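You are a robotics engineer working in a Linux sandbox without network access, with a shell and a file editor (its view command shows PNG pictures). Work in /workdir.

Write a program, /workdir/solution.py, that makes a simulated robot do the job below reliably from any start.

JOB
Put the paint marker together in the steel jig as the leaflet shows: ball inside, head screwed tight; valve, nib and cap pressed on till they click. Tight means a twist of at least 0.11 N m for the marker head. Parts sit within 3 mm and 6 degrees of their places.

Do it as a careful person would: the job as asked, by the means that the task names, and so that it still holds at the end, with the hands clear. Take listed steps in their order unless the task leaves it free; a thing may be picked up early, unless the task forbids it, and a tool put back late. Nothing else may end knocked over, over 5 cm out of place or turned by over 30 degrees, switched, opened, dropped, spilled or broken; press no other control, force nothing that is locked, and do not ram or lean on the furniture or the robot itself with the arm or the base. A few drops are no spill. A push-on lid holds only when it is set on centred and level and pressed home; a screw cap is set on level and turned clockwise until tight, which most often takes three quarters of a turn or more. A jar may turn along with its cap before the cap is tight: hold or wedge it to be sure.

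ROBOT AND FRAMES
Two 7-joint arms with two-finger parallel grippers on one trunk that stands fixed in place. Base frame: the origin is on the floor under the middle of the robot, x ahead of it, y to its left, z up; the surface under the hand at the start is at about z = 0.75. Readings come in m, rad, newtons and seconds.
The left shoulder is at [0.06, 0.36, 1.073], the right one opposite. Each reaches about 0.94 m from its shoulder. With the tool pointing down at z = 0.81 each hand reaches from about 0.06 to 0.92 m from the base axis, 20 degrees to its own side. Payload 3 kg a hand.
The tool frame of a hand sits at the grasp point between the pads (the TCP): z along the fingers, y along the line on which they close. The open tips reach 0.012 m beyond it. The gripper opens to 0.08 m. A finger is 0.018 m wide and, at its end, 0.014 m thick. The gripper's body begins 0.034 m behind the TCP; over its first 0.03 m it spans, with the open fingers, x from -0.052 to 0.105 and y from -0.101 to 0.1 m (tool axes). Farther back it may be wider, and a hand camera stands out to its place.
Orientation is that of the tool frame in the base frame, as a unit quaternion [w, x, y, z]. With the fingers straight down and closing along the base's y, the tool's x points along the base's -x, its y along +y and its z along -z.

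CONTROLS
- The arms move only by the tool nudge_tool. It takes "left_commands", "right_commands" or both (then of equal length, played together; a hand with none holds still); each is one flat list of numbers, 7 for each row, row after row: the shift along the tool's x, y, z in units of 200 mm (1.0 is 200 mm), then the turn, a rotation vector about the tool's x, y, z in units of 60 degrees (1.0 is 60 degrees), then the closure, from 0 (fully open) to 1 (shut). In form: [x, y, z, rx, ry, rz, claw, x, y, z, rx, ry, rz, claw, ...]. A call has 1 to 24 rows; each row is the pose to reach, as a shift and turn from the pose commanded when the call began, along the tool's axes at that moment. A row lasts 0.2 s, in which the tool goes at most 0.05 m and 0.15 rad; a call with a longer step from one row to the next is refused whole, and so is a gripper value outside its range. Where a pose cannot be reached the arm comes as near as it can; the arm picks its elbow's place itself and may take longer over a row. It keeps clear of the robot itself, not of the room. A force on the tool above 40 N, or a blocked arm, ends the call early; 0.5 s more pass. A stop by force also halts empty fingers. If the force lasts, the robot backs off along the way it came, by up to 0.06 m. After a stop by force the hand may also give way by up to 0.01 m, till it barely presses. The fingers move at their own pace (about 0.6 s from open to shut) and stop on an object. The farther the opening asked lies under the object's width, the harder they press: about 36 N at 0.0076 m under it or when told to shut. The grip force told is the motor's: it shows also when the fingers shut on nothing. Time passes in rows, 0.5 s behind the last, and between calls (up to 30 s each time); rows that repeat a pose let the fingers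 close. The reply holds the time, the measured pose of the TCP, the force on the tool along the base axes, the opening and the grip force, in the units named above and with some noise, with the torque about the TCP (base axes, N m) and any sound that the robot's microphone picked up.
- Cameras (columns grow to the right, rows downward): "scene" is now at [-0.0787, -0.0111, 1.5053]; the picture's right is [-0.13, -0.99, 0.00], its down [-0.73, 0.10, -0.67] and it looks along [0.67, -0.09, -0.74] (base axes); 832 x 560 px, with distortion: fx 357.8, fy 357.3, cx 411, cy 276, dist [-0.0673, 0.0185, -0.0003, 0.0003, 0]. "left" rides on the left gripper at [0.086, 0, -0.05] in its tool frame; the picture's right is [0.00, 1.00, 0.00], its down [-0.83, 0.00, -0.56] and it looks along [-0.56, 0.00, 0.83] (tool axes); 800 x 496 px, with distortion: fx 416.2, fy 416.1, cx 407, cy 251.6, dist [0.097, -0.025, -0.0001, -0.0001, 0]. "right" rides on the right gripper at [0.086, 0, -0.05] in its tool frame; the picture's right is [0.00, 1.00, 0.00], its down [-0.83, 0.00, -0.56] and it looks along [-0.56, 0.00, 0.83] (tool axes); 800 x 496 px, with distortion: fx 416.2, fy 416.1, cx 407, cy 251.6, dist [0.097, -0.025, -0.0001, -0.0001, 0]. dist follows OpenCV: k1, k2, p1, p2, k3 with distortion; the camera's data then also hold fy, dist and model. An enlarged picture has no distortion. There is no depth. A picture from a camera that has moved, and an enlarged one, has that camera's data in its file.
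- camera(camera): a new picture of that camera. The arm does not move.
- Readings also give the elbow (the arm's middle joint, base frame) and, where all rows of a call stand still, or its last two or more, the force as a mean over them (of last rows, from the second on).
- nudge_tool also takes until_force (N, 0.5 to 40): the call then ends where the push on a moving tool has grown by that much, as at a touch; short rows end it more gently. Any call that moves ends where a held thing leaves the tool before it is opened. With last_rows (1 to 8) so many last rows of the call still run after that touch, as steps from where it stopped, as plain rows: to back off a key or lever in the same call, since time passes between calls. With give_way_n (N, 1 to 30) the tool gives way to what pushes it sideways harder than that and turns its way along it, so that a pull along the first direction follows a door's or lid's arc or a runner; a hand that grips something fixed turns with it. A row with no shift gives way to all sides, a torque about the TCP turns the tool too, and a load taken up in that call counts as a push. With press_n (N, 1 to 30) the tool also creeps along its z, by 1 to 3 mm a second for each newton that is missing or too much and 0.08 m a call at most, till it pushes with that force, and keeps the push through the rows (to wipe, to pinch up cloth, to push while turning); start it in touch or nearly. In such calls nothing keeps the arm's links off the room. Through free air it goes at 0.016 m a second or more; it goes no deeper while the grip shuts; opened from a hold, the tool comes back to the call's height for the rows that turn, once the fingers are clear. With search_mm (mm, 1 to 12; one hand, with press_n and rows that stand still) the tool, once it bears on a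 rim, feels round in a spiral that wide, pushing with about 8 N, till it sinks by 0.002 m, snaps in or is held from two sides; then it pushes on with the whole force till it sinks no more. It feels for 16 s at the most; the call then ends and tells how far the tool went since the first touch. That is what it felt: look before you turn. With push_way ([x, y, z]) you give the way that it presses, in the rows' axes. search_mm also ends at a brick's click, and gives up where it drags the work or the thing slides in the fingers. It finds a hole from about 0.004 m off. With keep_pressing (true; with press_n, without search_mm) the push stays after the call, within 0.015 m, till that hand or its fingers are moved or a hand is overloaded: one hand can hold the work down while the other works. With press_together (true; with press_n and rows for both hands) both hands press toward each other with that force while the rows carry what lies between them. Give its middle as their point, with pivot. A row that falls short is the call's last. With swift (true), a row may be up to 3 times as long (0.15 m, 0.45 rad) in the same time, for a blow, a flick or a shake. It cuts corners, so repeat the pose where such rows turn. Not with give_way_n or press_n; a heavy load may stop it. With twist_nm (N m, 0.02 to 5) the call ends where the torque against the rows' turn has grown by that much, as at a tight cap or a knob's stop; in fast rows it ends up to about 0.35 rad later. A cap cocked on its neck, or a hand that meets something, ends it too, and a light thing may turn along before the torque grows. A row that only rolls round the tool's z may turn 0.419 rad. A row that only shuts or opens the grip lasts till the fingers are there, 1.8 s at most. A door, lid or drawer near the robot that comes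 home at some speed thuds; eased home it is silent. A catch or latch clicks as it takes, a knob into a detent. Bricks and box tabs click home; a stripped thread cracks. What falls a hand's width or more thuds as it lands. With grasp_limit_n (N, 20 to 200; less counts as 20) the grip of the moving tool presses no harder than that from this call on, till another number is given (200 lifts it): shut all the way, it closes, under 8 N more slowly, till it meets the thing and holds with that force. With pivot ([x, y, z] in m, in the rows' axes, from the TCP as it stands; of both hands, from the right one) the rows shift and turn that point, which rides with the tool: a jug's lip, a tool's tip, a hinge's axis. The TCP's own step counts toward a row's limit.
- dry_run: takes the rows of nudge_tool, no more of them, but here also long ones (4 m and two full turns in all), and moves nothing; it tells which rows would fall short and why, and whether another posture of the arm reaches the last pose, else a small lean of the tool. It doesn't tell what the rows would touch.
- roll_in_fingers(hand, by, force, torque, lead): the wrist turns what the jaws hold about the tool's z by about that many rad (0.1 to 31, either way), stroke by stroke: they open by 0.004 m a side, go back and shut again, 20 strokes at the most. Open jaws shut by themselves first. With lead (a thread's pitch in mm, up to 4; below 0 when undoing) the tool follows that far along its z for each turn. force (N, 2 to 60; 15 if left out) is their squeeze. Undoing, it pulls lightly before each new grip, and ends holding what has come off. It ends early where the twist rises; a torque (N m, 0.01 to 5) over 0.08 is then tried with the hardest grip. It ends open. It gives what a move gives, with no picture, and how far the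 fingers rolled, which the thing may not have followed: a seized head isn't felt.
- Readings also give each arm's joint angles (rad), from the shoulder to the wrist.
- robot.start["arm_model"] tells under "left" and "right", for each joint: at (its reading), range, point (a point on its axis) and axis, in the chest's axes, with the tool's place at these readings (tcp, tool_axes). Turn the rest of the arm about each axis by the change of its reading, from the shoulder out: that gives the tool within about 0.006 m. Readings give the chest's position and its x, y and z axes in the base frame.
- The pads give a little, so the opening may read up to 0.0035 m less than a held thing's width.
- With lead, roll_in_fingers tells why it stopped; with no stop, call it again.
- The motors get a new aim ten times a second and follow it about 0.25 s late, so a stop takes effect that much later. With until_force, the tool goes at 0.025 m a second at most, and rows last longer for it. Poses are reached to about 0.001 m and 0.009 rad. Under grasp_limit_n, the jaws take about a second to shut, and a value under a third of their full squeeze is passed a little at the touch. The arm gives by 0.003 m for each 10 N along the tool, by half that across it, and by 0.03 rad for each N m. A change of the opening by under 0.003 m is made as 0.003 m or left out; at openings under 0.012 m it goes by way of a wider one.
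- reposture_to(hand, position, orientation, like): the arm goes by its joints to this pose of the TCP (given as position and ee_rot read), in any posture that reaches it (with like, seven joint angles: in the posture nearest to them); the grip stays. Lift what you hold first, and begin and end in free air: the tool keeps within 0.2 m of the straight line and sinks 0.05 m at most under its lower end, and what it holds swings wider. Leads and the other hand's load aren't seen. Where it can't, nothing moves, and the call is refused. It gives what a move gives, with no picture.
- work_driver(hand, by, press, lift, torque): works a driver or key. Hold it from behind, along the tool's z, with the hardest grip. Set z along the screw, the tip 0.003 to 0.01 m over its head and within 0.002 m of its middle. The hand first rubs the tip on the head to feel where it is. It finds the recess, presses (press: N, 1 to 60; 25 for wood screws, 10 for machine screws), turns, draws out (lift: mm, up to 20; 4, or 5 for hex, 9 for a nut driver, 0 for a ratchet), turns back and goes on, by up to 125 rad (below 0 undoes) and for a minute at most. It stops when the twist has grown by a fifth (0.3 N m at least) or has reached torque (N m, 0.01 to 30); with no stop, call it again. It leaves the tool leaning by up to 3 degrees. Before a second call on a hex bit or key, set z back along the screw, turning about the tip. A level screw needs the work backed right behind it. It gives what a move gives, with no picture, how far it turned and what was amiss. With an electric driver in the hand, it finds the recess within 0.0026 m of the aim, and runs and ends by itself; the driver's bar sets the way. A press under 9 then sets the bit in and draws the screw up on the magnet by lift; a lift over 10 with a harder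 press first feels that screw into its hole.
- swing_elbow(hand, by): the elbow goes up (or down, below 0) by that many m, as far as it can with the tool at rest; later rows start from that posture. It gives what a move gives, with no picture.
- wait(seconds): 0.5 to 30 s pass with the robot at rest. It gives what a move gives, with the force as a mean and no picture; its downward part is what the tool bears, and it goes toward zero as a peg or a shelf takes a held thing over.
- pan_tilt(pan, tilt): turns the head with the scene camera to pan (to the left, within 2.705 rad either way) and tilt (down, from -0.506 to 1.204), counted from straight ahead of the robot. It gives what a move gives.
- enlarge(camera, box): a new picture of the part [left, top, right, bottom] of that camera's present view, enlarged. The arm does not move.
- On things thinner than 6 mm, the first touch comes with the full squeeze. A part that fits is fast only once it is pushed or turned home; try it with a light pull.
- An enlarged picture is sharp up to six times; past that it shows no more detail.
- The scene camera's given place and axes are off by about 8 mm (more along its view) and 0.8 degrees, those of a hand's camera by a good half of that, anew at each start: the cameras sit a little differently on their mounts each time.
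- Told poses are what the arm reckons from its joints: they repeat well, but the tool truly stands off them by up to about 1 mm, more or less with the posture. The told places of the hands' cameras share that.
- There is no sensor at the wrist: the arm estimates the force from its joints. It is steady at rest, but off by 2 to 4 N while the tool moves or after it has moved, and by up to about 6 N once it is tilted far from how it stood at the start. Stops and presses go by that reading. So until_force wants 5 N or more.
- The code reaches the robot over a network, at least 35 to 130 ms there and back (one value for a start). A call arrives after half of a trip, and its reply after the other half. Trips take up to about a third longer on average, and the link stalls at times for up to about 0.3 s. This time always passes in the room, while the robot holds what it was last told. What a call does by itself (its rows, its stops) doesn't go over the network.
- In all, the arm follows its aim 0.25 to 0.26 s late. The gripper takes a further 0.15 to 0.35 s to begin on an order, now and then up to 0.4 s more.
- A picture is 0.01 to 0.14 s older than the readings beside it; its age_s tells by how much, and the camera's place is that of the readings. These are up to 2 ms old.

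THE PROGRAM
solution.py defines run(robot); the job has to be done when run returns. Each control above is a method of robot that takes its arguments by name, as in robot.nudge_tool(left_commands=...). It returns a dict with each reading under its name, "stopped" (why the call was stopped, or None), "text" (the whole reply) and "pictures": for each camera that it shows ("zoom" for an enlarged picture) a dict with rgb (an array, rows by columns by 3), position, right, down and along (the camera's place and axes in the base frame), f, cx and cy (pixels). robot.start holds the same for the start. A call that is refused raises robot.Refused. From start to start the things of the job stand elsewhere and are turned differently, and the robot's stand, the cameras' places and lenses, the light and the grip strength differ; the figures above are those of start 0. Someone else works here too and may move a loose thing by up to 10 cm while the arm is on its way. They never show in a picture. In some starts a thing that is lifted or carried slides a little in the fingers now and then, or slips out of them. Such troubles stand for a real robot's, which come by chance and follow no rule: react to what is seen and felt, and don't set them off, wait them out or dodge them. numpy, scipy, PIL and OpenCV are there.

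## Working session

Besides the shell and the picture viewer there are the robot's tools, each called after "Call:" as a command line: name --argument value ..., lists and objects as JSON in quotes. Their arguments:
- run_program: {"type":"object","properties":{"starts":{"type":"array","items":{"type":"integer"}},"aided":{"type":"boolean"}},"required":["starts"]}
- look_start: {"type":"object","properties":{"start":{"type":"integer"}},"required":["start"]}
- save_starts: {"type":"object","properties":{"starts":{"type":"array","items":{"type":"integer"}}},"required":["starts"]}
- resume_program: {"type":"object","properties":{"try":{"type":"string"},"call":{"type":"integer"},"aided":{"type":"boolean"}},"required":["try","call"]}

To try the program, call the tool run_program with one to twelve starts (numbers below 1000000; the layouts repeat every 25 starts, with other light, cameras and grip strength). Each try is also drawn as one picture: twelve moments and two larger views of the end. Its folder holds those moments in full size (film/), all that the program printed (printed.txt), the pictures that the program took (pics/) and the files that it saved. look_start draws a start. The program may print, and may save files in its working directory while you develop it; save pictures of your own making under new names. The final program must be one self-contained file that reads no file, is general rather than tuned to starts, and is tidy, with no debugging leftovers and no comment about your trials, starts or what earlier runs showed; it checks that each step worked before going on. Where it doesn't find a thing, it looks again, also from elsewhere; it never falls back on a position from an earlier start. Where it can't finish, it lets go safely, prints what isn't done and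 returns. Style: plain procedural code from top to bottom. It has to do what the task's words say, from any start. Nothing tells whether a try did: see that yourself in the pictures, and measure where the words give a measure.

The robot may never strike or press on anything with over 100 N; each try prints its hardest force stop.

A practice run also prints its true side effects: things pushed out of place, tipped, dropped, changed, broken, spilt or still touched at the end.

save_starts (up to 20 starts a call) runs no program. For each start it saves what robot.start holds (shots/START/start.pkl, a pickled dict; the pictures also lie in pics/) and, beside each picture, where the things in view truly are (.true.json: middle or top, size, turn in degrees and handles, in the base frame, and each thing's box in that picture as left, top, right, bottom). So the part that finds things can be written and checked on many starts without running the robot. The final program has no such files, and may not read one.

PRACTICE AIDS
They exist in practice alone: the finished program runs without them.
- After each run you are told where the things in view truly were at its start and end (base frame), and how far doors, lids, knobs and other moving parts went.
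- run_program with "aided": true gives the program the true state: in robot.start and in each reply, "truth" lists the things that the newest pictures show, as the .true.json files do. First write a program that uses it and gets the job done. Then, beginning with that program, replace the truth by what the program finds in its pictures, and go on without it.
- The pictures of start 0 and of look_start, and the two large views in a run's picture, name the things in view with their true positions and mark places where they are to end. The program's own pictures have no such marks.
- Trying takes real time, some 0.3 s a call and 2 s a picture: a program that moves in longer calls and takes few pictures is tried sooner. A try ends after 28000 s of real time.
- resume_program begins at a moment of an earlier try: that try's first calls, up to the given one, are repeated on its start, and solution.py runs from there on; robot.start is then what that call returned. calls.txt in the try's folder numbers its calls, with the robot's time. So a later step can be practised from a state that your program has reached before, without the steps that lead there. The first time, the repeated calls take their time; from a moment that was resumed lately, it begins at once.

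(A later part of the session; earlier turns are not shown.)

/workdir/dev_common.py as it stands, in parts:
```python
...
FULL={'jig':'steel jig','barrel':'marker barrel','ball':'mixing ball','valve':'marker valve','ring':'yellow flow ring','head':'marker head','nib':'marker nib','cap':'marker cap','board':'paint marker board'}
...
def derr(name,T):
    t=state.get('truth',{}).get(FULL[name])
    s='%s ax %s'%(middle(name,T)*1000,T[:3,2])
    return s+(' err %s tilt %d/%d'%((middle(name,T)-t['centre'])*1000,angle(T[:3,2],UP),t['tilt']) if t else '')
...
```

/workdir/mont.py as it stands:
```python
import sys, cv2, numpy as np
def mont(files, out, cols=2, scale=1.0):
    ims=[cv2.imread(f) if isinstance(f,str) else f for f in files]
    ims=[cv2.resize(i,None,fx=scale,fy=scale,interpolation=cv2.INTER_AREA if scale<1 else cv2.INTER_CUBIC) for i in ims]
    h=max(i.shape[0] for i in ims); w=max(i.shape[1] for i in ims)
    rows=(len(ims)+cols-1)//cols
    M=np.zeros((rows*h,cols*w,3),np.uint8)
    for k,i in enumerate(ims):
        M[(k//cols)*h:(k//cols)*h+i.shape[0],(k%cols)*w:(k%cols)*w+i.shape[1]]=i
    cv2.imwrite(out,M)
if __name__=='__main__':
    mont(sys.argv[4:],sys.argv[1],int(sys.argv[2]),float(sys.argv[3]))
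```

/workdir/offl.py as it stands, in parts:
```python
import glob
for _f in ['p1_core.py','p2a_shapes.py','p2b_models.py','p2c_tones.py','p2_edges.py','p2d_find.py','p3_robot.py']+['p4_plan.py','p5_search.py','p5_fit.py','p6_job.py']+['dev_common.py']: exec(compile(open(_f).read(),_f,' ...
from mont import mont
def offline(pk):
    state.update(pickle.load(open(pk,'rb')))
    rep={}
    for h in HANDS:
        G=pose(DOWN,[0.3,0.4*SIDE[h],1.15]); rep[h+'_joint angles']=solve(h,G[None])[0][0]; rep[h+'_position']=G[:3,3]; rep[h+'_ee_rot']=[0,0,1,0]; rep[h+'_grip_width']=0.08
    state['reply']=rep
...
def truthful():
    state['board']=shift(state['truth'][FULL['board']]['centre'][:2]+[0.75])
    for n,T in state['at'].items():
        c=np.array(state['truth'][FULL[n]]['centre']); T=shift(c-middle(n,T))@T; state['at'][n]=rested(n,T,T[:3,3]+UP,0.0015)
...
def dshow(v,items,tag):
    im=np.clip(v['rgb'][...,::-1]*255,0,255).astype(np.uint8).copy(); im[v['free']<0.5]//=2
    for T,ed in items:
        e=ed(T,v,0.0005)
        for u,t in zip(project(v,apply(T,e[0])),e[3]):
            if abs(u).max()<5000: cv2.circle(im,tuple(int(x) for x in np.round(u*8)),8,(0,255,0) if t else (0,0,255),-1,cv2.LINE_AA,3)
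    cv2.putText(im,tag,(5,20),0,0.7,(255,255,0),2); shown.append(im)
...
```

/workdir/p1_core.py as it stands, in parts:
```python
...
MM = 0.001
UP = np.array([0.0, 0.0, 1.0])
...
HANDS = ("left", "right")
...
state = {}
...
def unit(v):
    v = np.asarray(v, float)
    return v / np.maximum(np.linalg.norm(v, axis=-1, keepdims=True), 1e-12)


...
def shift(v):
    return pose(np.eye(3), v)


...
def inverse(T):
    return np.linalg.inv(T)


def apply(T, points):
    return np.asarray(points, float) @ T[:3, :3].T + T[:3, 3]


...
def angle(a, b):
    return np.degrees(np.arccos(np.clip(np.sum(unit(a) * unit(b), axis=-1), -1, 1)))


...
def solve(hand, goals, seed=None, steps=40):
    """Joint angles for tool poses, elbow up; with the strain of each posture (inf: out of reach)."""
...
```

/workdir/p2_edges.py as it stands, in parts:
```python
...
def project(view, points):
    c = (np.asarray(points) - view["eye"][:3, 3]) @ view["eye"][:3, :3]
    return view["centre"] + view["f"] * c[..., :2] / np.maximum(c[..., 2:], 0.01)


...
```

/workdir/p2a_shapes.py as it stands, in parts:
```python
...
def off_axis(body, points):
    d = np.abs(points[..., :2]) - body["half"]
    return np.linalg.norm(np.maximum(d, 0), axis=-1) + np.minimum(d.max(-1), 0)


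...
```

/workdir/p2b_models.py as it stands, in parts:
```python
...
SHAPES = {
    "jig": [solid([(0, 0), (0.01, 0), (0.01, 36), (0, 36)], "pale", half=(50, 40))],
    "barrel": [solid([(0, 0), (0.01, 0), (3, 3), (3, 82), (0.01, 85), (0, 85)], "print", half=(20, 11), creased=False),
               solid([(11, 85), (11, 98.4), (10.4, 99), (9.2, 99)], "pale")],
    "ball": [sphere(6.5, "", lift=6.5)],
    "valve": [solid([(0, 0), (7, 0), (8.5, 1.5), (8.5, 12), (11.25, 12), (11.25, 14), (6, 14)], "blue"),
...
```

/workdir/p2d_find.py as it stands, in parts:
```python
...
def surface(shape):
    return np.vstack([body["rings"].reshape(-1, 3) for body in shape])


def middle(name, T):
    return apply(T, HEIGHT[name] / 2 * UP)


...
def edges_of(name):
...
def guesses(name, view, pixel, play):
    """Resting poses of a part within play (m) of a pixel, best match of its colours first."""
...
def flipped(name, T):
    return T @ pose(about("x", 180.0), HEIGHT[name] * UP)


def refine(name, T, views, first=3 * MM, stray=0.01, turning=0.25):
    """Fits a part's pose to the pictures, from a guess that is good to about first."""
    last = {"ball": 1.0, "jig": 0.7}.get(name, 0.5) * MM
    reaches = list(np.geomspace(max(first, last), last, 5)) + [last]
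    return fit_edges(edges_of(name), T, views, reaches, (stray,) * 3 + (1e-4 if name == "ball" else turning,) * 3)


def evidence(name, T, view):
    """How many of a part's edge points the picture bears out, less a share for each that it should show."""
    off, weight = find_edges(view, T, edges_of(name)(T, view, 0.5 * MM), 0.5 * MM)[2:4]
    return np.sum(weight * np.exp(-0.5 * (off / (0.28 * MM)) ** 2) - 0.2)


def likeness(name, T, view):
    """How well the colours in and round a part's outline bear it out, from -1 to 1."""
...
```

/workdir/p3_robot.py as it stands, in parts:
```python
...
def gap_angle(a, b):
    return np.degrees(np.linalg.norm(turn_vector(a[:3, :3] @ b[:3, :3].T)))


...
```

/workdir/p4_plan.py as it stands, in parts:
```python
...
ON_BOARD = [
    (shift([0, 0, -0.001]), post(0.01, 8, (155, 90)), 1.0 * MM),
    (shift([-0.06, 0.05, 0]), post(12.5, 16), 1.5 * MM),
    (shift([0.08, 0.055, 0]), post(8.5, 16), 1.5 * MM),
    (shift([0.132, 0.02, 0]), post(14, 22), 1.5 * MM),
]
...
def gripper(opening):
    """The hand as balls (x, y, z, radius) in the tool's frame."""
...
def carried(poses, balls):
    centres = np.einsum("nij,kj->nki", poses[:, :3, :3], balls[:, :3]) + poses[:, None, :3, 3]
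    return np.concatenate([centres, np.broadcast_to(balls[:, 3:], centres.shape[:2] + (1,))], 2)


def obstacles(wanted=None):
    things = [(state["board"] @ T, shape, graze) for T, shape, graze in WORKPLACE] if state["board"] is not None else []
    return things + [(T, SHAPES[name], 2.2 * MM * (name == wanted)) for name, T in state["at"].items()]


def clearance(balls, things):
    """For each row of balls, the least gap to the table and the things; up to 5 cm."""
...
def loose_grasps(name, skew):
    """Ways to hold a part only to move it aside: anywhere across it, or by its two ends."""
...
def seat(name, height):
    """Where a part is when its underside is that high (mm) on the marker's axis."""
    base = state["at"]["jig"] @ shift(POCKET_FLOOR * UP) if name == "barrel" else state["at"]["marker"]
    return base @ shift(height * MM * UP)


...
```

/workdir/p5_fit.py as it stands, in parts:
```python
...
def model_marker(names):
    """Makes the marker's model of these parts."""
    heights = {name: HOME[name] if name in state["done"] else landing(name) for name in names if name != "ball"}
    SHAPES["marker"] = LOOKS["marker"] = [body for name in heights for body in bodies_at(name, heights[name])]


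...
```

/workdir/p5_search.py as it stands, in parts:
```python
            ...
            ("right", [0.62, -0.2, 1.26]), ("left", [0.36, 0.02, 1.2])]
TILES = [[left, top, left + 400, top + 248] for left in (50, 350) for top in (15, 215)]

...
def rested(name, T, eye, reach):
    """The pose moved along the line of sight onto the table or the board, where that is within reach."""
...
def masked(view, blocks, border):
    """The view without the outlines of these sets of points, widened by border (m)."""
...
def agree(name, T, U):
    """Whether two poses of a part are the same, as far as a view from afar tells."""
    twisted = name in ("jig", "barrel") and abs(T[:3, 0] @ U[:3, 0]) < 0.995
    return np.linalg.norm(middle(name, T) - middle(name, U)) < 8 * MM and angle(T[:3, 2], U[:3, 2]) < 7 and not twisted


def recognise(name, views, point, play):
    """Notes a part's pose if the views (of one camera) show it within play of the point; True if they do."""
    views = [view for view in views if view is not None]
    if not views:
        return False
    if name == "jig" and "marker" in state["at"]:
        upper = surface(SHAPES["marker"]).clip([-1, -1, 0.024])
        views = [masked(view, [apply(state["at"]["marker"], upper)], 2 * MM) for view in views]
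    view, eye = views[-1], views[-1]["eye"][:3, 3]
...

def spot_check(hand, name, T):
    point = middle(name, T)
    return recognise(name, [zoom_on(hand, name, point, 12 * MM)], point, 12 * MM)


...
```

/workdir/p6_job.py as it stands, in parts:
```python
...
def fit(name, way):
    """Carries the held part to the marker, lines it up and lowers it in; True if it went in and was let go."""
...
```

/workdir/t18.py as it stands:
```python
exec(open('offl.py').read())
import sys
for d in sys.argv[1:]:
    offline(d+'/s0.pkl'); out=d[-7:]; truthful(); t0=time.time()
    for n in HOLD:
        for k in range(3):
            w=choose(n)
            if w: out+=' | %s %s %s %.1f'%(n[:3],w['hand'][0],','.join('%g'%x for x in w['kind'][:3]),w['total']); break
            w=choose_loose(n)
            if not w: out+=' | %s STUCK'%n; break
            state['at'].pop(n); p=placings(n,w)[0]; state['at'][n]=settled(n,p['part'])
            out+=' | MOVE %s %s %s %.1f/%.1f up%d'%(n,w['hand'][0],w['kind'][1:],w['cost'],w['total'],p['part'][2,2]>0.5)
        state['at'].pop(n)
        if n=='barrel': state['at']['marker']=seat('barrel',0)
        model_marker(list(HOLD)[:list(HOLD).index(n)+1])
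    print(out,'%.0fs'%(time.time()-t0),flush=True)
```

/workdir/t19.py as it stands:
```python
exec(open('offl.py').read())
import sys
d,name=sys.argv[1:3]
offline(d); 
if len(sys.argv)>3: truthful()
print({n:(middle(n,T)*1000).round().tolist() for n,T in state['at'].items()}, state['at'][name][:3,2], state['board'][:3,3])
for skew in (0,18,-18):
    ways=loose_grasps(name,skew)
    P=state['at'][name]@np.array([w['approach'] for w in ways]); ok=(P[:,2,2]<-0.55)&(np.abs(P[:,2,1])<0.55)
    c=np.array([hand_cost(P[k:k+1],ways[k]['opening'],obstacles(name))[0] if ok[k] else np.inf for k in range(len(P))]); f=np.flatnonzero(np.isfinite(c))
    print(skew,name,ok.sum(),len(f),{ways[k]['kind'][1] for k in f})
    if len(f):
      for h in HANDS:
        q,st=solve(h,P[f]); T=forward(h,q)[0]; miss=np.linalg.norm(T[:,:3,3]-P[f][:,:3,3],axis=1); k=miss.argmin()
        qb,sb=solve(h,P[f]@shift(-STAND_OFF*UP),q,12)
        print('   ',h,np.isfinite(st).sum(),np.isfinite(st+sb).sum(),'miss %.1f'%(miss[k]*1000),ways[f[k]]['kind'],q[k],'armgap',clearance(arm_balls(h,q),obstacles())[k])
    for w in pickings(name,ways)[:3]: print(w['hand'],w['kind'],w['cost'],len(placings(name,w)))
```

View /workdir/tmp/m.png

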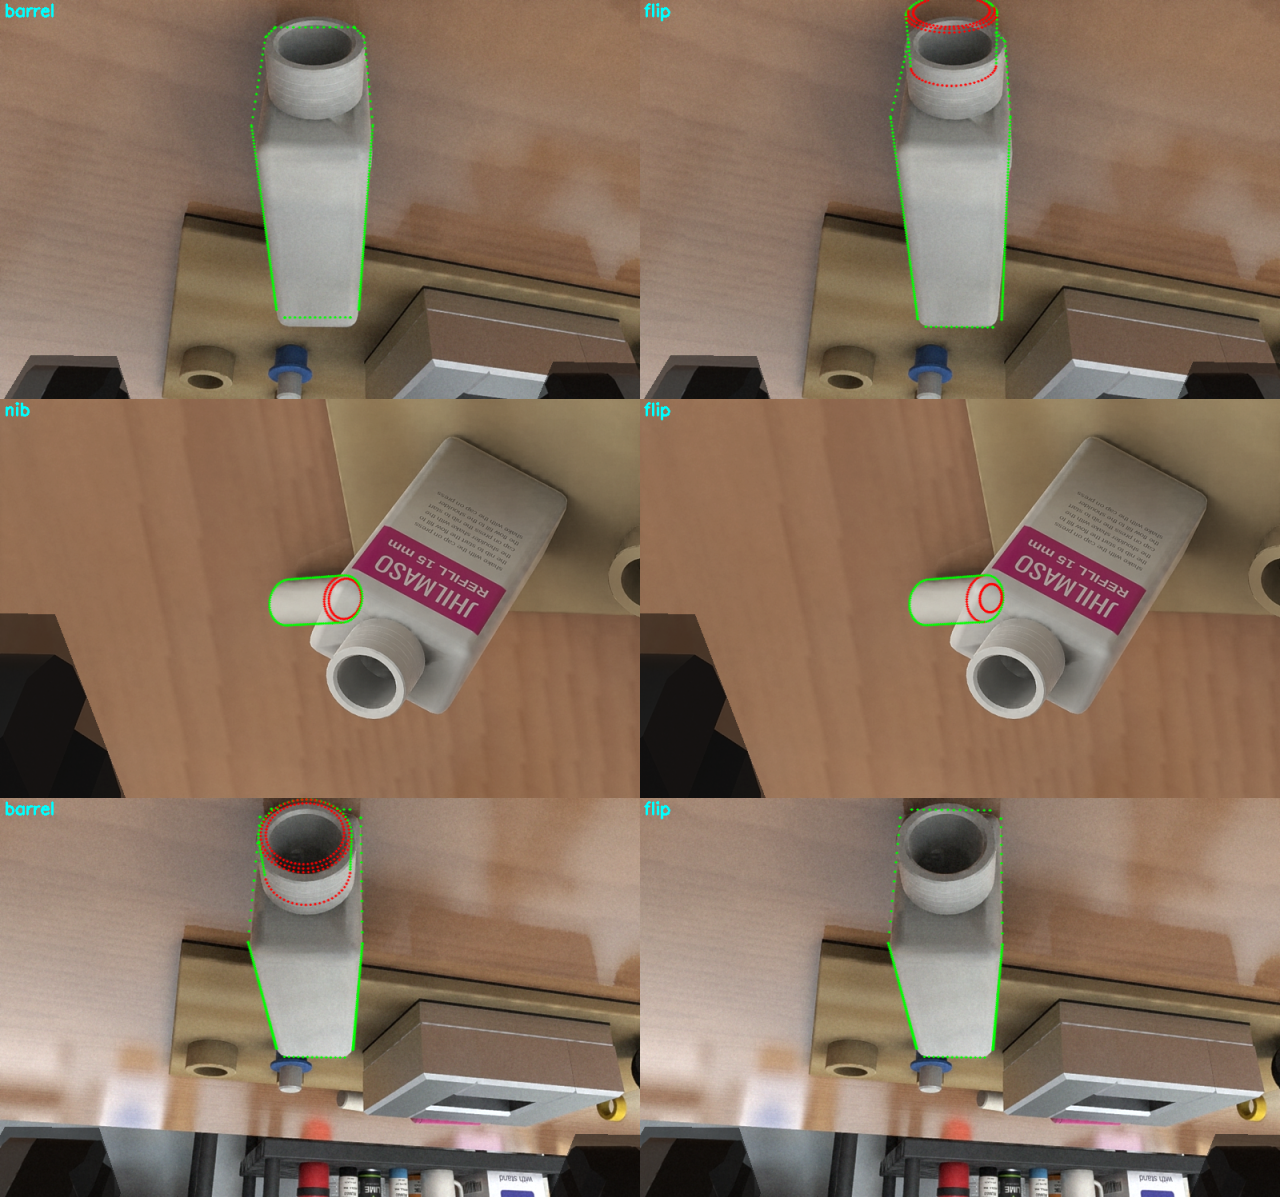

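```bash
cd /workdir && python3 - <<'EOF'
s=open('p5_search.py').read()
a=s.index("def recognise("); b=s.index("def spot_check(")
s=s[:a]+'''def best_fit(name, views, point, play):
    """The pose near a point that suits the views best, and its support; in doubt, the part lies as noted."""
    view, noted = views[-1], [state["at"][name]] if name in state["at"] else []
    way = view["eye"][:3, 3] - point
    ranked, starts = guesses(name, view, project(view, point), play), []
    for score, T in ranked:
        if score > ranked[0][0] - 0.25 and len(starts) < 6 and all(gap_angle(T, U) > 15.5 for U in starts):
            starts.append(T)
    T, support = max((refine(name, T, [view], 4 * MM) for T in starts + noted),
                     key=lambda fit: fit[1] + 0.5 * likeness(name, fit[0], view))
    starts = [T]
    if name in ("nib", "cap") or (name == "barrel" and abs(T[2, 2]) < 0.5):
        starts += noted + [flipped(name, T) @ shift(along * MM * UP) for along in ((0, 14) if name == "barrel" else (0,))]
    depths = np.outer((-7, 0, 7, 14) if len(views) > 1 else (0,), MM * unit(way))
    if len(starts) * len(depths) == 1:
        return T, support
    benefit = 200 if name == "barrel" and np.linalg.norm(way) < AFAR else 12
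    return max((refine(name, shift(nearer) @ T, views) for T in starts for nearer in depths),
               key=lambda fit: sum(evidence(name, fit[0], view) for view in views)
               + benefit * any(angle(fit[0][:3, 2], U[:3, 2]) < 30 for U in noted))


def recognise(name, views, point, play):
    """Notes a part's pose if the views (of one camera) show it within play of the point; True if they do."""
    views = [view for view in views if view is not None]
    if not views:
        return False
    if name == "jig" and "marker" in state["at"]:
        upper = surface(SHAPES["marker"]).clip([-1, -1, 0.024])
        views = [masked(view, [apply(state["at"]["marker"], upper)], 2 * MM) for view in views]
    T, support = best_fit(name, views, point, play)
    colour, eye = max(likeness(name, T, view) for view in views), views[-1]["eye"][:3, 3]
    dshow(views[-1], [(T, edges_of(name))], name); print('   seen', name, len(views), 'sup %.2f col %.2f' % (support, colour), derr(name, rested(name, T, eye, 0.015 * np.linalg.norm(eye - point))), 'gap %.1f' % (state['gap'] * 1000))  #DEV
    if colour < 0.55 or support < 0.2:
        return False
    far = np.linalg.norm(eye - point)
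    T = rested(name, T, eye, 0.015 * far)
    if not (far > AFAR and name in state["at"] and agree(name, T, state["at"][name])):
        state["at"][name] = T
    return True


'''+s[b:]
s=s.replace("TILES = [","AFAR = 0.35\nTILES = [")
open('p5_search.py','w').write(s)
EOF
cat > t29.py <<'EOF'
exec(open('offl.py').read())
import sys
for d in sorted(glob.glob('runs/02[2-5]_start*/s0.pkl'),key=lambda d:int(d.split('start')[1].split('/')[0])%25):
    L=int(d.split('start')[1].split('/')[0])%25
    offline(d); truthful(); out='L%d %s'%(L,d[5:-7])
    B=inverse(state['board'])
    for n in ('head','cap','nib','ball','valve','ring'):
        T=state['at'][n]; c=apply(B,middle(n,T)); on=off_axis(ON_BOARD[0][1][0],c)
        if n=='ball': out+=' ball %.0f z%.0f'%(on*1000,c[2]*1000); continue
        if abs(T[2,2])>0.7: continue
        way=unit(np.cross(B[:3,:3]@T[:3,2],UP)); ds=np.arange(-100,101)*MM
        o=off_axis(ON_BOARD[0][1][0],c+ds[:,None]*way); k=np.flatnonzero(np.sign(o)!=np.sign(on))
        out+=' | %s %.0f/%s t%.0f'%(n,on*1000,'%.0f'%(np.abs(ds[k]).min()*1000) if len(k) else '-',angle(T[:3,2],UP))
    print(out)
EOF
python3 t29.py
```

```text
L0 022_start0 | head -11/20 t89 | cap -19/83 t90 | nib 31/- t90 ball -38 z14 | valve 29/- t76
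L1 022_start1 | head -12/33 t92 | cap -19/24 t90 | nib -5/6 t90 ball -26 z14
L2 022_start2 | head 20/- t93 | cap 1/4 t91 | nib 22/23 t90 ball 10 z6 | valve 23/- t75
L3 022_start3 | head -48/56 t91 | cap -28/82 t90 | nib -4/5 t90 ball -90 z14
L4 022_start4 | head -12/13 t90 | cap -2/58 t89 | nib -79/89 t89 ball -3 z14
L5 022_start5 | head -39/- t91 | cap 12/- t82 | nib 14/38 t105 ball -77 z14
L5 025_start30 | head -39/- t90 | cap 12/75 t105 | nib 14/37 t75 ball -77 z14
L6 022_start6 | head -41/79 t90 | cap -34/48 t90 | nib -7/10 t91 ball -74 z14
L7 022_start7 | head 97/98 t89 | cap -47/49 t89 | nib 13/14 t90 ball -1 z14 | valve 23/- t75
L8 022_start8 | head -45/63 t89 | cap 120/- t90 | nib 29/30 t91 ball -20 z14
L9 022_start9 | head -13/14 t90 | cap -64/73 t90 | nib -46/47 t90 ball 8 z6
L10 022_start10 | head 109/- t89 | cap -15/18 t90 | nib 13/17 t89 ball -35 z14
L11 022_start11 | head -13/14 t90 | cap -50/51 t90 | nib -7/8 t90 ball -67 z14 | valve 36/- t115
L12 025_start37 | head -11/26 t92 | cap 120/- t90 | nib -25/55 t90 ball -85 z14
L13 025_start38 | head -2/3 t90 | cap -24/35 t90 | nib -58/- t91 ball -15 z14
L14 025_start39 | head -54/66 t90 | cap -27/44 t90 | nib 21/22 t90 ball -36 z14
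L15 025_start40 | head -14/15 t91 | cap 13/- t75 | nib -73/74 t90 ball -51 z22
L16 025_start41 | head 64/- t91 | cap -72/- t89 | nib -59/79 t90 ball -6 z14
L17 025_start42 | head 64/93 t93 | cap 51/52 t90 | nib -50/84 t90 ball -89 z14
L19 025_start44 | head -27/35 t90 | cap -52/53 t90 | nib 29/31 t90 ball 8 z6 | ring 11/- t89
L20 025_start45 | head 98/- t90 | cap -1/2 t88 | nib 30/31 t90 ball -64 z14
L21 025_start46 | head -10/12 t91 | cap -8/100 t91 | nib -68/83 t90 ball -53 z14
L23 025_start48 | head 18/45 t88 | cap -30/38 t89 | nib -65/66 t90 ball -15 z14
L24 025_start49 | head -49/61 t88 | cap -3/7 t89 | nib 13/- t74 ball -63 z14
```

```bash
cd /workdir && python3 dg.py 025 38 46 40; cat ana3.py | head -20; python3 ana3.py 025 2>&1 | cut -c1-260 | head -40
```

```text
start38 L13: J[0.13,0.17,0.19] ok@77 |barrelL <thud> down The barrel slipped out of the fingers. |barrelL NOTE neck -0.03 ok@248 |ballR NOTE neck 1.28 ok@357 |valveL <snap> ok@485 |ringR ok@600 shows121/0.00 shows121/0.01 shows121/0.01 Not done: head screwed tight, nib pressed in, cap pressed on
start40 L15: !ball1(2,1,-8 0/1) J[0.53,0.09,0.24] ok@39 |barrelL NOTE neck -0.04 ok@120 |ballR down |ballR NOTE neck 1.26 ok@243 |valveR <snap> ok@316 |ringL ok@379 |headR ok@469 |nibL NOT TAKEN l [704.3 116.7 774. ] F [-0.2 -0.4  1.9] w 0.0 Not done: nib pressed in, cap pressed on.
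start46 L21: J[-0.39,-0.89,0.16] ok@64 |barrel~R down |barrelL NOTE neck -0.04 ok@190 |ballL NOTE neck 1.35 ok@271 |valveL <snap> ok@364 |ringL ok@448 Not done: head screwed tight, nib pressed in, cap pressed on
import glob,pickle,sys,numpy as np,os
for d in sorted(glob.glob('runs/%s_start*'%sys.argv[1])):
    if len(sys.argv)>2 and d.split('start')[1] not in sys.argv[2:]: continue
    last={}; out=[]
    for f in sorted(glob.glob(d+'/v[0-9]*.pkl')):
        p=pickle.load(open(f,'rb')); held=[h[0] for h in p['held'].values()]
        for n,t in (p['truth'] or {}).items():
            k=n.split()[-1]; c=np.array(t['centre'])
            if k in held: last[n]=None; continue
            if last.get(n) is not None and np.linalg.norm(c-last[n][0])>0.0035 and c[2]<0.81 and k not in('leaflet',): out.append('%s %s@%s-%s'%(k,((c-last[n][0])*1000).round().astype(int).tolist(),last[n][1],t.get('call')))
            if last.get(n) is None or np.linalg.norm(c-last[n][0])>0.0035: last[n]=[c,t.get('call')]
            else: last[n][1]=t.get('call')
    print(d[9:],'; '.join(out[:9]))
start30 
start37 ball [1, 4, 0]@381-399; ball [-3, -2, 0]@477-495
start38 barrel [58, 56, -39]@101-118; head [327, 277, -8]@101-118
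start39 ball [3, -2, 0]@292-309; head [-116, 182, -8]@328-348; head [-5, -284, 0]@364-390; nib [-177, 68, 0]@482-501
start40 ball [-14, -33, -8]@58-73; cap [0, 4, -1]@292-316; nib [4, -121, -7]@488-499
start41 ball [-3, -3, 0]@383-396
start42 ring [-10, -54, 0]@287-303; ball [1, -4, 0]@352-370
start44 
start45 barrel [66, -100, -49]@497-517; ball [75, -131, -15]@497-517; ring [96, -151, -108]@497-517; valve [92, -146, -102]@497-517; head [97, -155, -112]@497-517; barrel [-2, -5, 0]@650-665; ball [-3, -5, 0]@650-665; ring [-2, -6, 0]@650-665; valve [-3, -5, 0
start46 barrel [-465, 172, 0]@93-120; head [-48, -125, -8]@158-181; ball [2, -3, 0]@429-448
start48 valve [52, 19, 0]@233-247; head [-168, 43, -2]@404-430; ball [3, -2, 0]@494-511; nib [5, 155, -8]@547-570
start49 head [3, 2, -1]@393-407
```

```bash
cd /workdir && grep -v '^\s*$' runs/025_start46/printed.txt | grep -nE "choose|then|gripped|goal|down|seen head|#[0-9]+" | cut -c1-170 | head -40; grep -v '^\s*$' runs/025_start46/printed.txt | grep -E "seen head" | tail -2; ls runs/025_start46 | grep -E "^d1[4-9]" | tr '\n' ' '
```

```text
3:   seen head 1 sup 0.41 col 0.81 [0.41 0.19 0.32 0.16 0.12 0.12] [ 499.64 -128.88  773.83] ax [-0.86  0.51 -0.02] err [-1.36  1.12 -0.17] tilt 91/90 gap -7.9
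15:   seen head 1 sup 0.42 col 0.81 [0.42 0.28 0.31 0.16 0.12 0.12 0.39] [ 499.44 -129.06  773.84] ax [-0.86  0.51 -0.02] err [-1.56  0.94 -0.16] tilt 91/90 gap -8.4
21:barrel choose_loose right (np.float64(39.5), 120, 0, 90) 3.24
24:   then (np.float64(39.5), 120, 0, 90) 2.91
25:   gripped r [ 856.8 -182.3  767.3] F [0.2 0.8 0.5] w 45.4
26:   goal [ 857.04 -182.89  767.49] span 46.0
27:   set down barrel [390.43 -11.05 764.  ] [-0.5  -0.87  0.  ] -25.9
28:      #107 nudge_tool ["stopped in row 7 (right hand): the force on the tool changed by as much as was asked; the commanded pose now lies on the row's line, as far alo
29:   down r [390.9 -10.9 768.2] F [ 0.6  0.7 -2.3] w 45.4
30:   goal [390.64 -10.87 767.06]
33:   seen head 1 sup 0.40 col 0.80 [0.4  0.18 0.32 0.17 0.12 0.11 0.38] [ 498.99 -128.14  773.79] ax [-0.86  0.51 -0.01] err [-2.01  1.86 -0.21] tilt 90/90 gap -7.7
39:barrel choose left (58, -40, -2.5, 90) 1.76
42:   then (58, -40, -2.5, 90) 1.36
43:   gripped l [379.2 -30.4 770.1] F [-3.   1.8 -3.1] w 45.4
44:   goal [379.16 -30.41 769.49] span 46.0
72:   seen head 1 sup 0.12 col 0.00 [0.05 0.   0.03 0.12 0.02 0.01 0.03] [ 495.01 -125.86  774.1 ] ax [-1.   -0.02 -0.06] err [ 42.01 129.14   8.1 ] tilt 93/90 gap -4.8
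78:   seen head 1 sup 0.32 col 0.41 [0.32 0.31 0.1  0.1  0.09 0.29 0.  ] [ 451.57 -260.27  765.8 ] ax [-0.98  0.21 -0.01] err [-1.43 -5.27 -0.2 ] tilt 90/90 gap 5.3
79:   seen head 1 sup 0.03 col 0.00 [0.03 0.01 0.   0.   0.01 0.01 0.02] [ 508.46 -141.88  771.28] ax [-0.24  0.93  0.28] err [ 55.46 113.12   5.28] tilt 74/90 gap 5.0
80:   seen head 1 sup 0.42 col 0.70 [0.42 0.31 0.37 0.09 0.21 0.29 0.  ] [ 453.63 -255.34  765.99] ax [-0.97  0.23 -0.04] err [ 0.63 -0.34 -0.01] tilt 92/90 gap 6.8
81:ball choose left (1, 0, 0, 0) 1.39
86:   then (1, 0, 0, 0) 0.99
87:   gripped l [653.7 -12.3 771.2] F [-1.6  0.7  0.8] w 11.5
88:   goal [653.74 -12.23 771.5 ] span 13.0
99:   seen head 1 sup 0.46 col 0.48 [0.42 0.3  0.13 0.1  0.13 0.1  0.46] [ 452.49 -255.2   765.77] ax [-0.98  0.22 -0.01] err [-0.51 -0.2  -0.23] tilt 90/90 gap -0.4
104:   seen head 1 sup 0.45 col 0.44 [0.43 0.31 0.17 0.11 0.14 0.09 0.45] [ 452.49 -255.31  765.77] ax [-0.98  0.22 -0.01] err [-0.51 -0.31 -0.23] tilt 90/90 gap -0.7
105:   seen head 1 sup 0.43 col 0.71 [0.43 0.32 0.42 0.21 0.1  0.29 0.41] [ 454.07 -253.71  766.05] ax [-0.97  0.23 -0.05] err [1.07 1.29 0.05] tilt 92/90 gap 6.4
106:valve choose left (14.8, 0, 0, 0) 1.24
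109:   then (14.8, 0, 0, 0) 1.29
110:   gripped l [771.3  35.  785.1] F [ 0.   1.6 -0.2] w 10.9
111:   goal [771.58  35.63 785.32] span 12.0
135:      #357 nudge_tool ['heard: snap']
140:   seen head 1 sup 0.46 col 0.45 [0.42 0.31 0.1  0.09 0.1  0.14 0.46] [ 452.16 -253.08  765.78] ax [-0.98  0.22 -0.01] err [-0.84  1.92 -0.22] tilt 90/90 gap -1.6
144:   seen head 1 sup 0.44 col 0.40 [0.41 0.32 0.09 0.08 0.16 0.1  0.44] [ 452.14 -253.01  765.79] ax [-0.98  0.22 -0.01] err [-0.86  1.99 -0.21] tilt 90/90 gap -2.2
145:   seen head 1 sup 0.42 col 0.70 [0.42 0.3  0.41 0.09 0.21 0.28 0.4 ] [ 453.99 -254.74  766.  ] ax [-0.97  0.23 -0.04] err [ 0.99  0.26 -0.  ] tilt 92/90 gap 7.1
146:ring choose left (1, 0, 0, 0) 1.30
150:   then (1, 0, 0, 0) 0.91
151:   gripped l [610.3 -28.9 771.3] F [-2.2  1.4 -1.7] w 19.2
152:   goal [610.2  -28.76 771.69] span 21.0
175:   seen head 1 sup 0.45 col 0.45 [0.44 0.3  0.21 0.1  0.12 0.12 0.45] [ 452.05 -254.13  765.77] ax [-0.98  0.22 -0.01] err [-0.95  0.87 -0.23] tilt 90/90 gap -1.4
178:   seen head 1 sup 0.44 col 0.42 [0.43 0.3  0.15 0.08 0.08 0.09 0.44] [ 455.15 -254.31  765.91] ax [-0.97  0.23  0.01] err [ 2.15  0.69 -0.09] tilt 89/90 gap -0.5
   seen head 1 sup 0.43 col 0.71 [0.43 0.34 0.36 0.09 0.22 0.29 0.39] [ 453.75 -254.76  765.98] ax [-0.97  0.23 -0.04] err [ 0.75  0.24 -0.02] tilt 92/90 gap 6.7
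   seen head 2 sup 0.27 col 0.72 [0.14 0.16 0.09 0.19 0.1  0.16 0.39] [ 452.76 -256.45  765.83] ax [-0.97  0.23 -0.02] err [-0.24 -1.45 -0.17] tilt 91/90 gap -1.7
d140_jig.jpg d141_head.jpg d142_cap.jpg d143_nib.jpg d144_tile.jpg d145_tile.jpg d146_tile.jpg d147_tile.jpg d148_head.jpg d149_head.jpg d150_board.jpg d151_head.jpg d152_jig.jpg d153_head.jpg d154_cap.jpg d155_nib.jpg d156_tile.jpg d157_tile.jpg d158_tile.jpg d159_tile.jpg d160_head.jpg d161_head.jpg d162_board.jpg d163_head.jpg d164_jig.jpg d165_head.jpg d166_cap.jpg d167_nib.jpg d168_tile.jpg d169_tile.jpg d170_tile.jpg d171_tile.jpg d172_head.jpg d173_head.jpg d174_board.jpg d175_head.jpg d176_jig.jpg d177_head.jpg d178_cap.jpg d179_nib.jpg d180_tile.jpg d181_tile.jpg d182_tile.jpg d183_tile.jpg d184_head.jpg d185_head.jpg d186_board.jpg d187_head.jpg d188_jig.jpg d189_head.jpg d190_cap.jpg d191_nib.jpg d192_tile.jpg d193_tile.jpg d194_tile.jpg d195_tile.jpg d196_head.jpg d197_head.jpg d198_board.jpg d199_head.jpg 
```

```bash
cd /workdir && ls runs/025_start40 | grep -E "^d11[0-9]|^d12[0-3]" | tr '\n' ' '; ls runs/022_start11 | tr '\n' ' '; python3 mont.py tmp/m.png 2 0.8 runs/025_start46/d150_board.jpg runs/025_start46/d151_head.jpg runs/025_start40/d117_board.jpg runs/025_start40/d118_nib.jpg $(ls runs/022_start11/d*valve.jpg | head -1) $(ls runs/022_start11/d*tile.jpg | head -4 | tail -2 | head -1)
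```

```text
d110_cap.jpg d111_nib.jpg d112_tile.jpg d113_tile.jpg d114_tile.jpg d115_tile.jpg d116_nib.jpg d117_board.jpg d118_nib.jpg d119_jig.jpg d120_cap.jpg d121_nib.jpg d122_board.jpg d123_nib.jpg calls.txt d001_tile.jpg d002_tile.jpg d003_tile.jpg d004_tile.jpg d005_jig.jpg d006_barrel.jpg d007_head.jpg d008_cap.jpg d009_valve.jpg d010_ring.jpg d011_nib.jpg d012_ball.jpg film film.png pics printed.txt s0.pkl solution.py v001_tile.pkl v002_tile.pkl v003_tile.pkl v004_tile.pkl v005_jig.pkl v006_barrel.pkl v007_head.pkl v008_cap.pkl v009_valve.pkl v010_ring.pkl v011_nib.pkl v012_ball.pkl 
```

View /workdir/tmp/m.png

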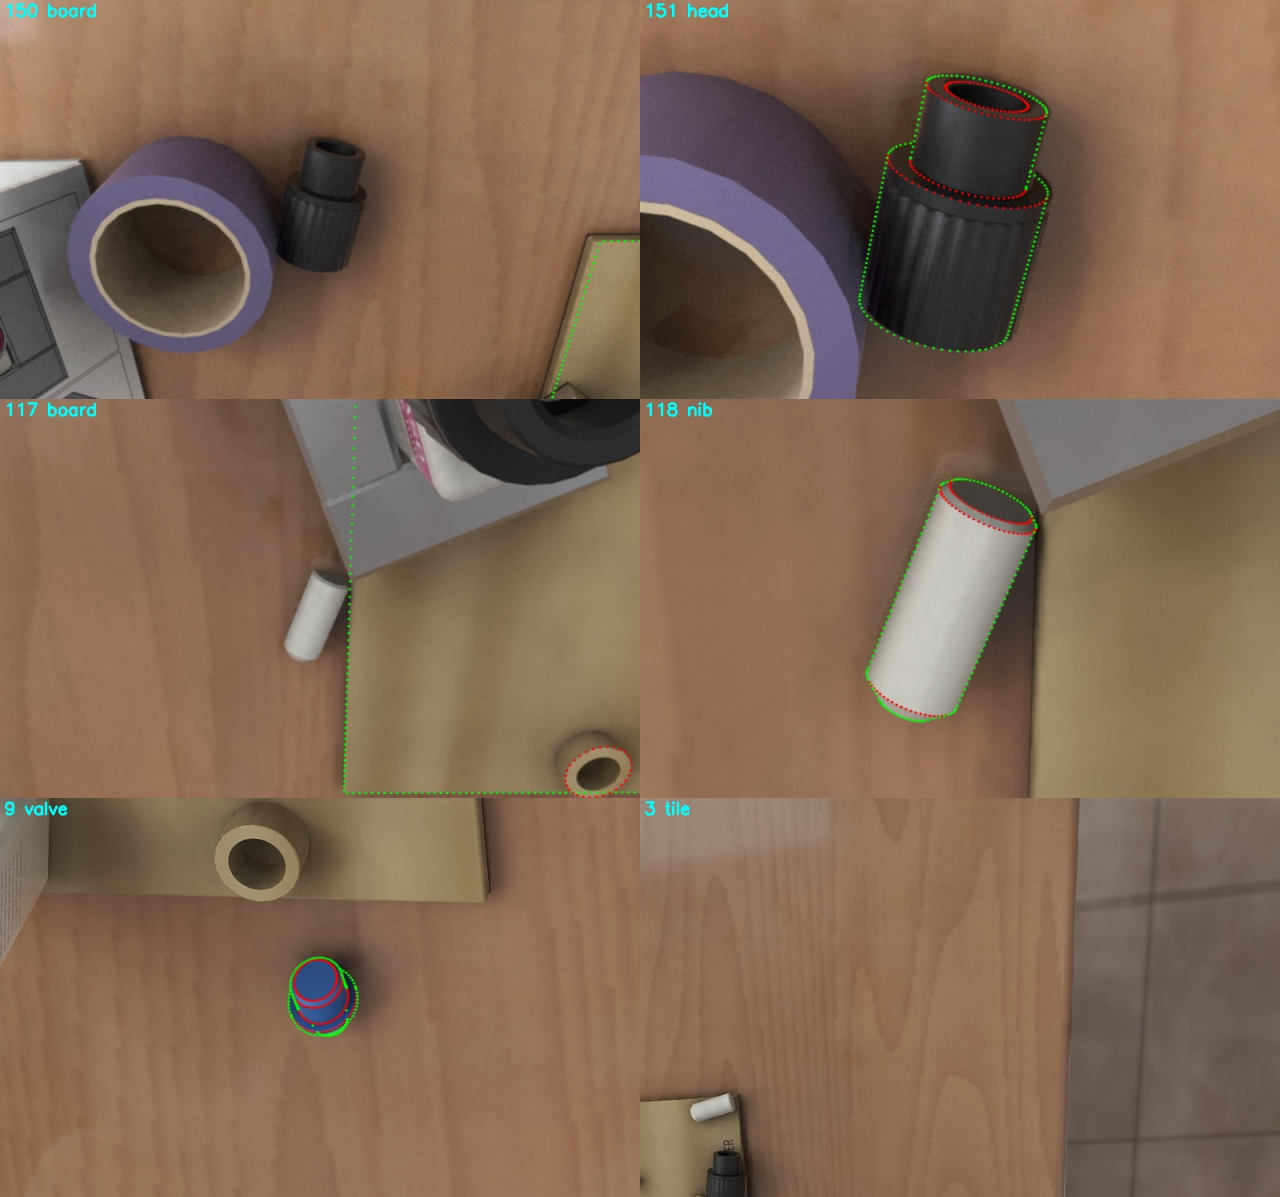

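```bash
cd /workdir && python3 t19.py runs/022_start11/s0.pkl valve t 2>&1 | cut -c1-250; python3 t18.py runs/022_start11 | cut -c1-400; cat > t30.py <<'EOF'
exec(open('offl.py').read())
import numpy as np
for d in sorted(glob.glob('runs/02[2-5]_start*/s0.pkl'))[::2]:
    offline(d); tr=state['truth']; b=np.array(tr[FULL['board']]['centre'])
    print(d[5:-7],b*1000,tr[FULL['board']]['yaw'],(state['board'][:3,3]-b)[:2]*1000,{k[:8]:((np.array(t['centre'])-b)[:2]*1000).round().tolist() for k,t in tr.items() if k not in FULL.values()})
EOF
python3 t30.py | cut -c1-260
```

```text
{'jig': [691.0, -149.0, 775.0], 'barrel': [805.0, -116.0, 808.0], 'head': [592.0, 27.0, 774.0], 'cap': [668.0, -10.0, 772.0], 'valve': [871.0, -17.0, 761.0], 'ring': [776.0, -30.0, 762.0], 'nib': [532.0, 20.0, 766.0], 'ball': [592.0, -57.0, 764.0]} [
0 valve 2400 35 {-90, 105, -75, -105, 90}
    left 0 0 miss 410.8 (np.float64(-4.8), -105, -5, 0) [0.43 1.61 0.2  0.58 0.06 2.29 0.5 ] armgap -0.01231182450539895
    right 0 0 miss 418.0 (np.float64(6.900000000000002), 105, 2.5, 0) [ 0.71  1.61 -0.5   0.58 -1.34  3.   -3.53] armgap -0.025943633576857687
18 valve 2140 35 {-90, 135, 105, -75, 120, 90}
    left 0 0 miss 234.5 (np.float64(-0.9000000000000004), 135, 7.5, 0) [ 0.48  1.61 -0.13  0.58 -0.05  1.12 -2.2 ] armgap -0.024828699715228247
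    right 0 0 miss 124.5 (np.float64(-0.9000000000000004), 135, 7.5, 0) [ 0.44  1.53 -0.07  0.58 -0.03  0.96 -3.11] armgap 0.010702013870321242
-18 valve 2140 15 {90, -75, -90, -105}
    left 0 0 miss 453.3 (np.float64(3.0), -105, -5, 0) [ 0.97  1.61 -0.19  0.58 -1.25  3.   -0.73] armgap -0.037447541958300024
    right 0 0 miss 480.6 (np.float64(-4.8), -105, -2.5, 0) [0.39 1.61 1.09 0.58 2.08 2.91 1.96] armgap 0.05
start11 | bar r 58,-15,0 1.5 | bal r 1,0,0 1.8 | valve STUCK | rin r 1,-15,2.5 2.0 | hea r 7,-50,-2.5 2.4 | nib l 17.5,-50,-7.5 2.9 | cap l 16,-75,-2.5 3.5 12s
022_start0 [630. -50. 761.] -180.0 [ 0.89 -1.2 ] {'paint ma': [20.0, -398.0], 'purple t': [-162.0, -261.0]}
022_start10 [630. -50. 761.] -180.0 [-2.14 -0.04] {'paint ma': [20.0, -398.0], 'purple t': [-162.0, -261.0]}
022_start2 [630. 100. 761.] 180.0 [-0.67 -1.35] {'paint ma': [20.0, -398.0], 'purple t': [-162.0, -261.0]}
022_start4 [ 630. -100.  761.] 180.0 [0.54 0.83] {'purple t': [-162.0, -261.0], 'paint ma': [20.0, -398.0]}
022_start6 [730. -50. 761.] -180.0 [ 1.45 -0.07] {'purple t': [-162.0, -261.0], 'paint ma': [20.0, -398.0]}
022_start8 [630.   0. 761.] 180.0 [-1.45 -1.72] {'paint ma': [20.0, -398.0], 'purple t': [-162.0, -261.0]}
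025_start30 [630.   0. 761.] 180.0 [-1.7  -1.23] {'paint ma': [20.0, -398.0], 'purple t': [-162.0, -261.0]}
025_start38 [630.  50. 761.] 180.0 [-0.08 -0.57] {'paint ma': [21.0, -401.0], 'purple t': [-162.0, -261.0], 'webcam': [378.0, -101.0], 'desk cal': [365.0, -315.0]}
025_start40 [630. 100. 761.] 180.0 [ 0.43 -0.04] {'paint ma': [20.0, -398.0], 'purple t': [-162.0, -261.0], 'webcam': [378.0, -101.0]}
025_start42 [ 680. -100.  761.] -180.0 [ 0.61 -0.24] {'purple t': [-162.0, -261.0], 'paint ma': [20.0, -398.0], 'webcam': [378.0, -101.0], 'desk cal': [365.0, -315.0]}
025_start45 [630.  50. 761.] 180.0 [0.2 1. ] {'purple t': [-162.0, -261.0], 'paint ma': [20.0, -398.0]}
025_start48 [630.   0. 761.] 180.0 [0.61 0.46] {'purple t': [-162.0, -261.0], 'paint ma': [20.0, -398.0], 'webcam': [378.0, -101.0], 'desk cal': [365.0, -315.0]}
```

```bash
cd /workdir && cat > t31.py <<'EOF'
exec(open('offl.py').read())
offline('runs/022_start11/s0.pkl'); truthful()
for n in('barrel','ball'): state['at'].pop(n)
state['at']['marker']=seat('barrel',0); model_marker(['barrel'])
name='valve'; print(state['at'][name], state['board'][:3,3])
ways=loose_grasps(name,0)
P=state['at'][name]@np.array([w['approach'] for w in ways]); ok=np.flatnonzero((P[:,2,2]<-0.4)&(np.abs(P[:,2,1])<0.55))
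names=['board','n1','n2','n3','leaf','tape','cam','cal','wall']+list(state['at'])
rows=[]
for h in HANDS:
    q,st=solve(h,P[ok]); f=ok[np.isfinite(st)]; print(h,len(ok),len(f))
    for k in f:
        b=np.concatenate([carried((P[k]@shift(-s*UP))[None],gripper(ways[k]['opening'])) for s in (0,0.008,0.02,0.04)],1)
        g=clearance(b,obstacles(name))[0]; rows.append((g,h,k,b))
for g,h,k,b in sorted(rows,key=lambda r:-r[0])[:12]:
    g0=clearance(b,[])[0]; gs=[g0]+[clearance(b,[o])[0] for o in obstacles(name)]
    print(h,ways[k]['kind'],P[k][:3,2],[((['table']+names)[i],round(float(x)*1000,1)) for i,x in enumerate(gs) if x<0.003 and (i==0 or x<g0)])
EOF
python3 t31.py | cut -c1-200
```

```text
[[ 0.42  0.02  0.91  0.86]
 [ 0.01 -1.    0.01 -0.02]
 [ 0.91  0.   -0.42  0.77]
 [ 0.    0.    0.    1.  ]] [ 0.68 -0.05  0.75]
left 2830 109
right 2830 406
right (np.float64(-4.8), 150, 5, 0) [ 0.58  0.01 -0.82] []
right (np.float64(-0.9000000000000004), 150, 7.5, 0) [ 0.58  0.01 -0.82] []
right (np.float64(-0.9000000000000004), 150, 5, 0) [ 0.58  0.01 -0.82] []
right (np.float64(-4.8), 150, 7.5, 0) [ 0.58  0.01 -0.82] []
right (np.float64(-4.8), 150, 2.5, 0) [ 0.58  0.01 -0.82] []
right (np.float64(-0.9000000000000004), 150, 2.5, 0) [ 0.58  0.01 -0.82] []
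right (np.float64(-4.8), 150, 0, 0) [ 0.58  0.01 -0.82] [('table', 2.7)]
right (np.float64(-4.8), 150, 7.5, 0) [ 0.58  0.14 -0.8 ] [('table', 2.9), ('board', 2.4)]
right (np.float64(-0.9000000000000004), 150, 0, 0) [ 0.58  0.01 -0.82] [('table', 1.1)]
right (np.float64(-0.9000000000000004), 150, 7.5, 0) [ 0.58  0.14 -0.8 ] [('table', 1.3), ('board', 0.8)]
right (np.float64(-4.8), 150, -2.5, 0) [ 0.58  0.01 -0.82] [('table', 0.4)]
right (np.float64(-4.8), 150, 5, 0) [ 0.58  0.14 -0.8 ] [('table', 0.7), ('board', 0.2)]
```

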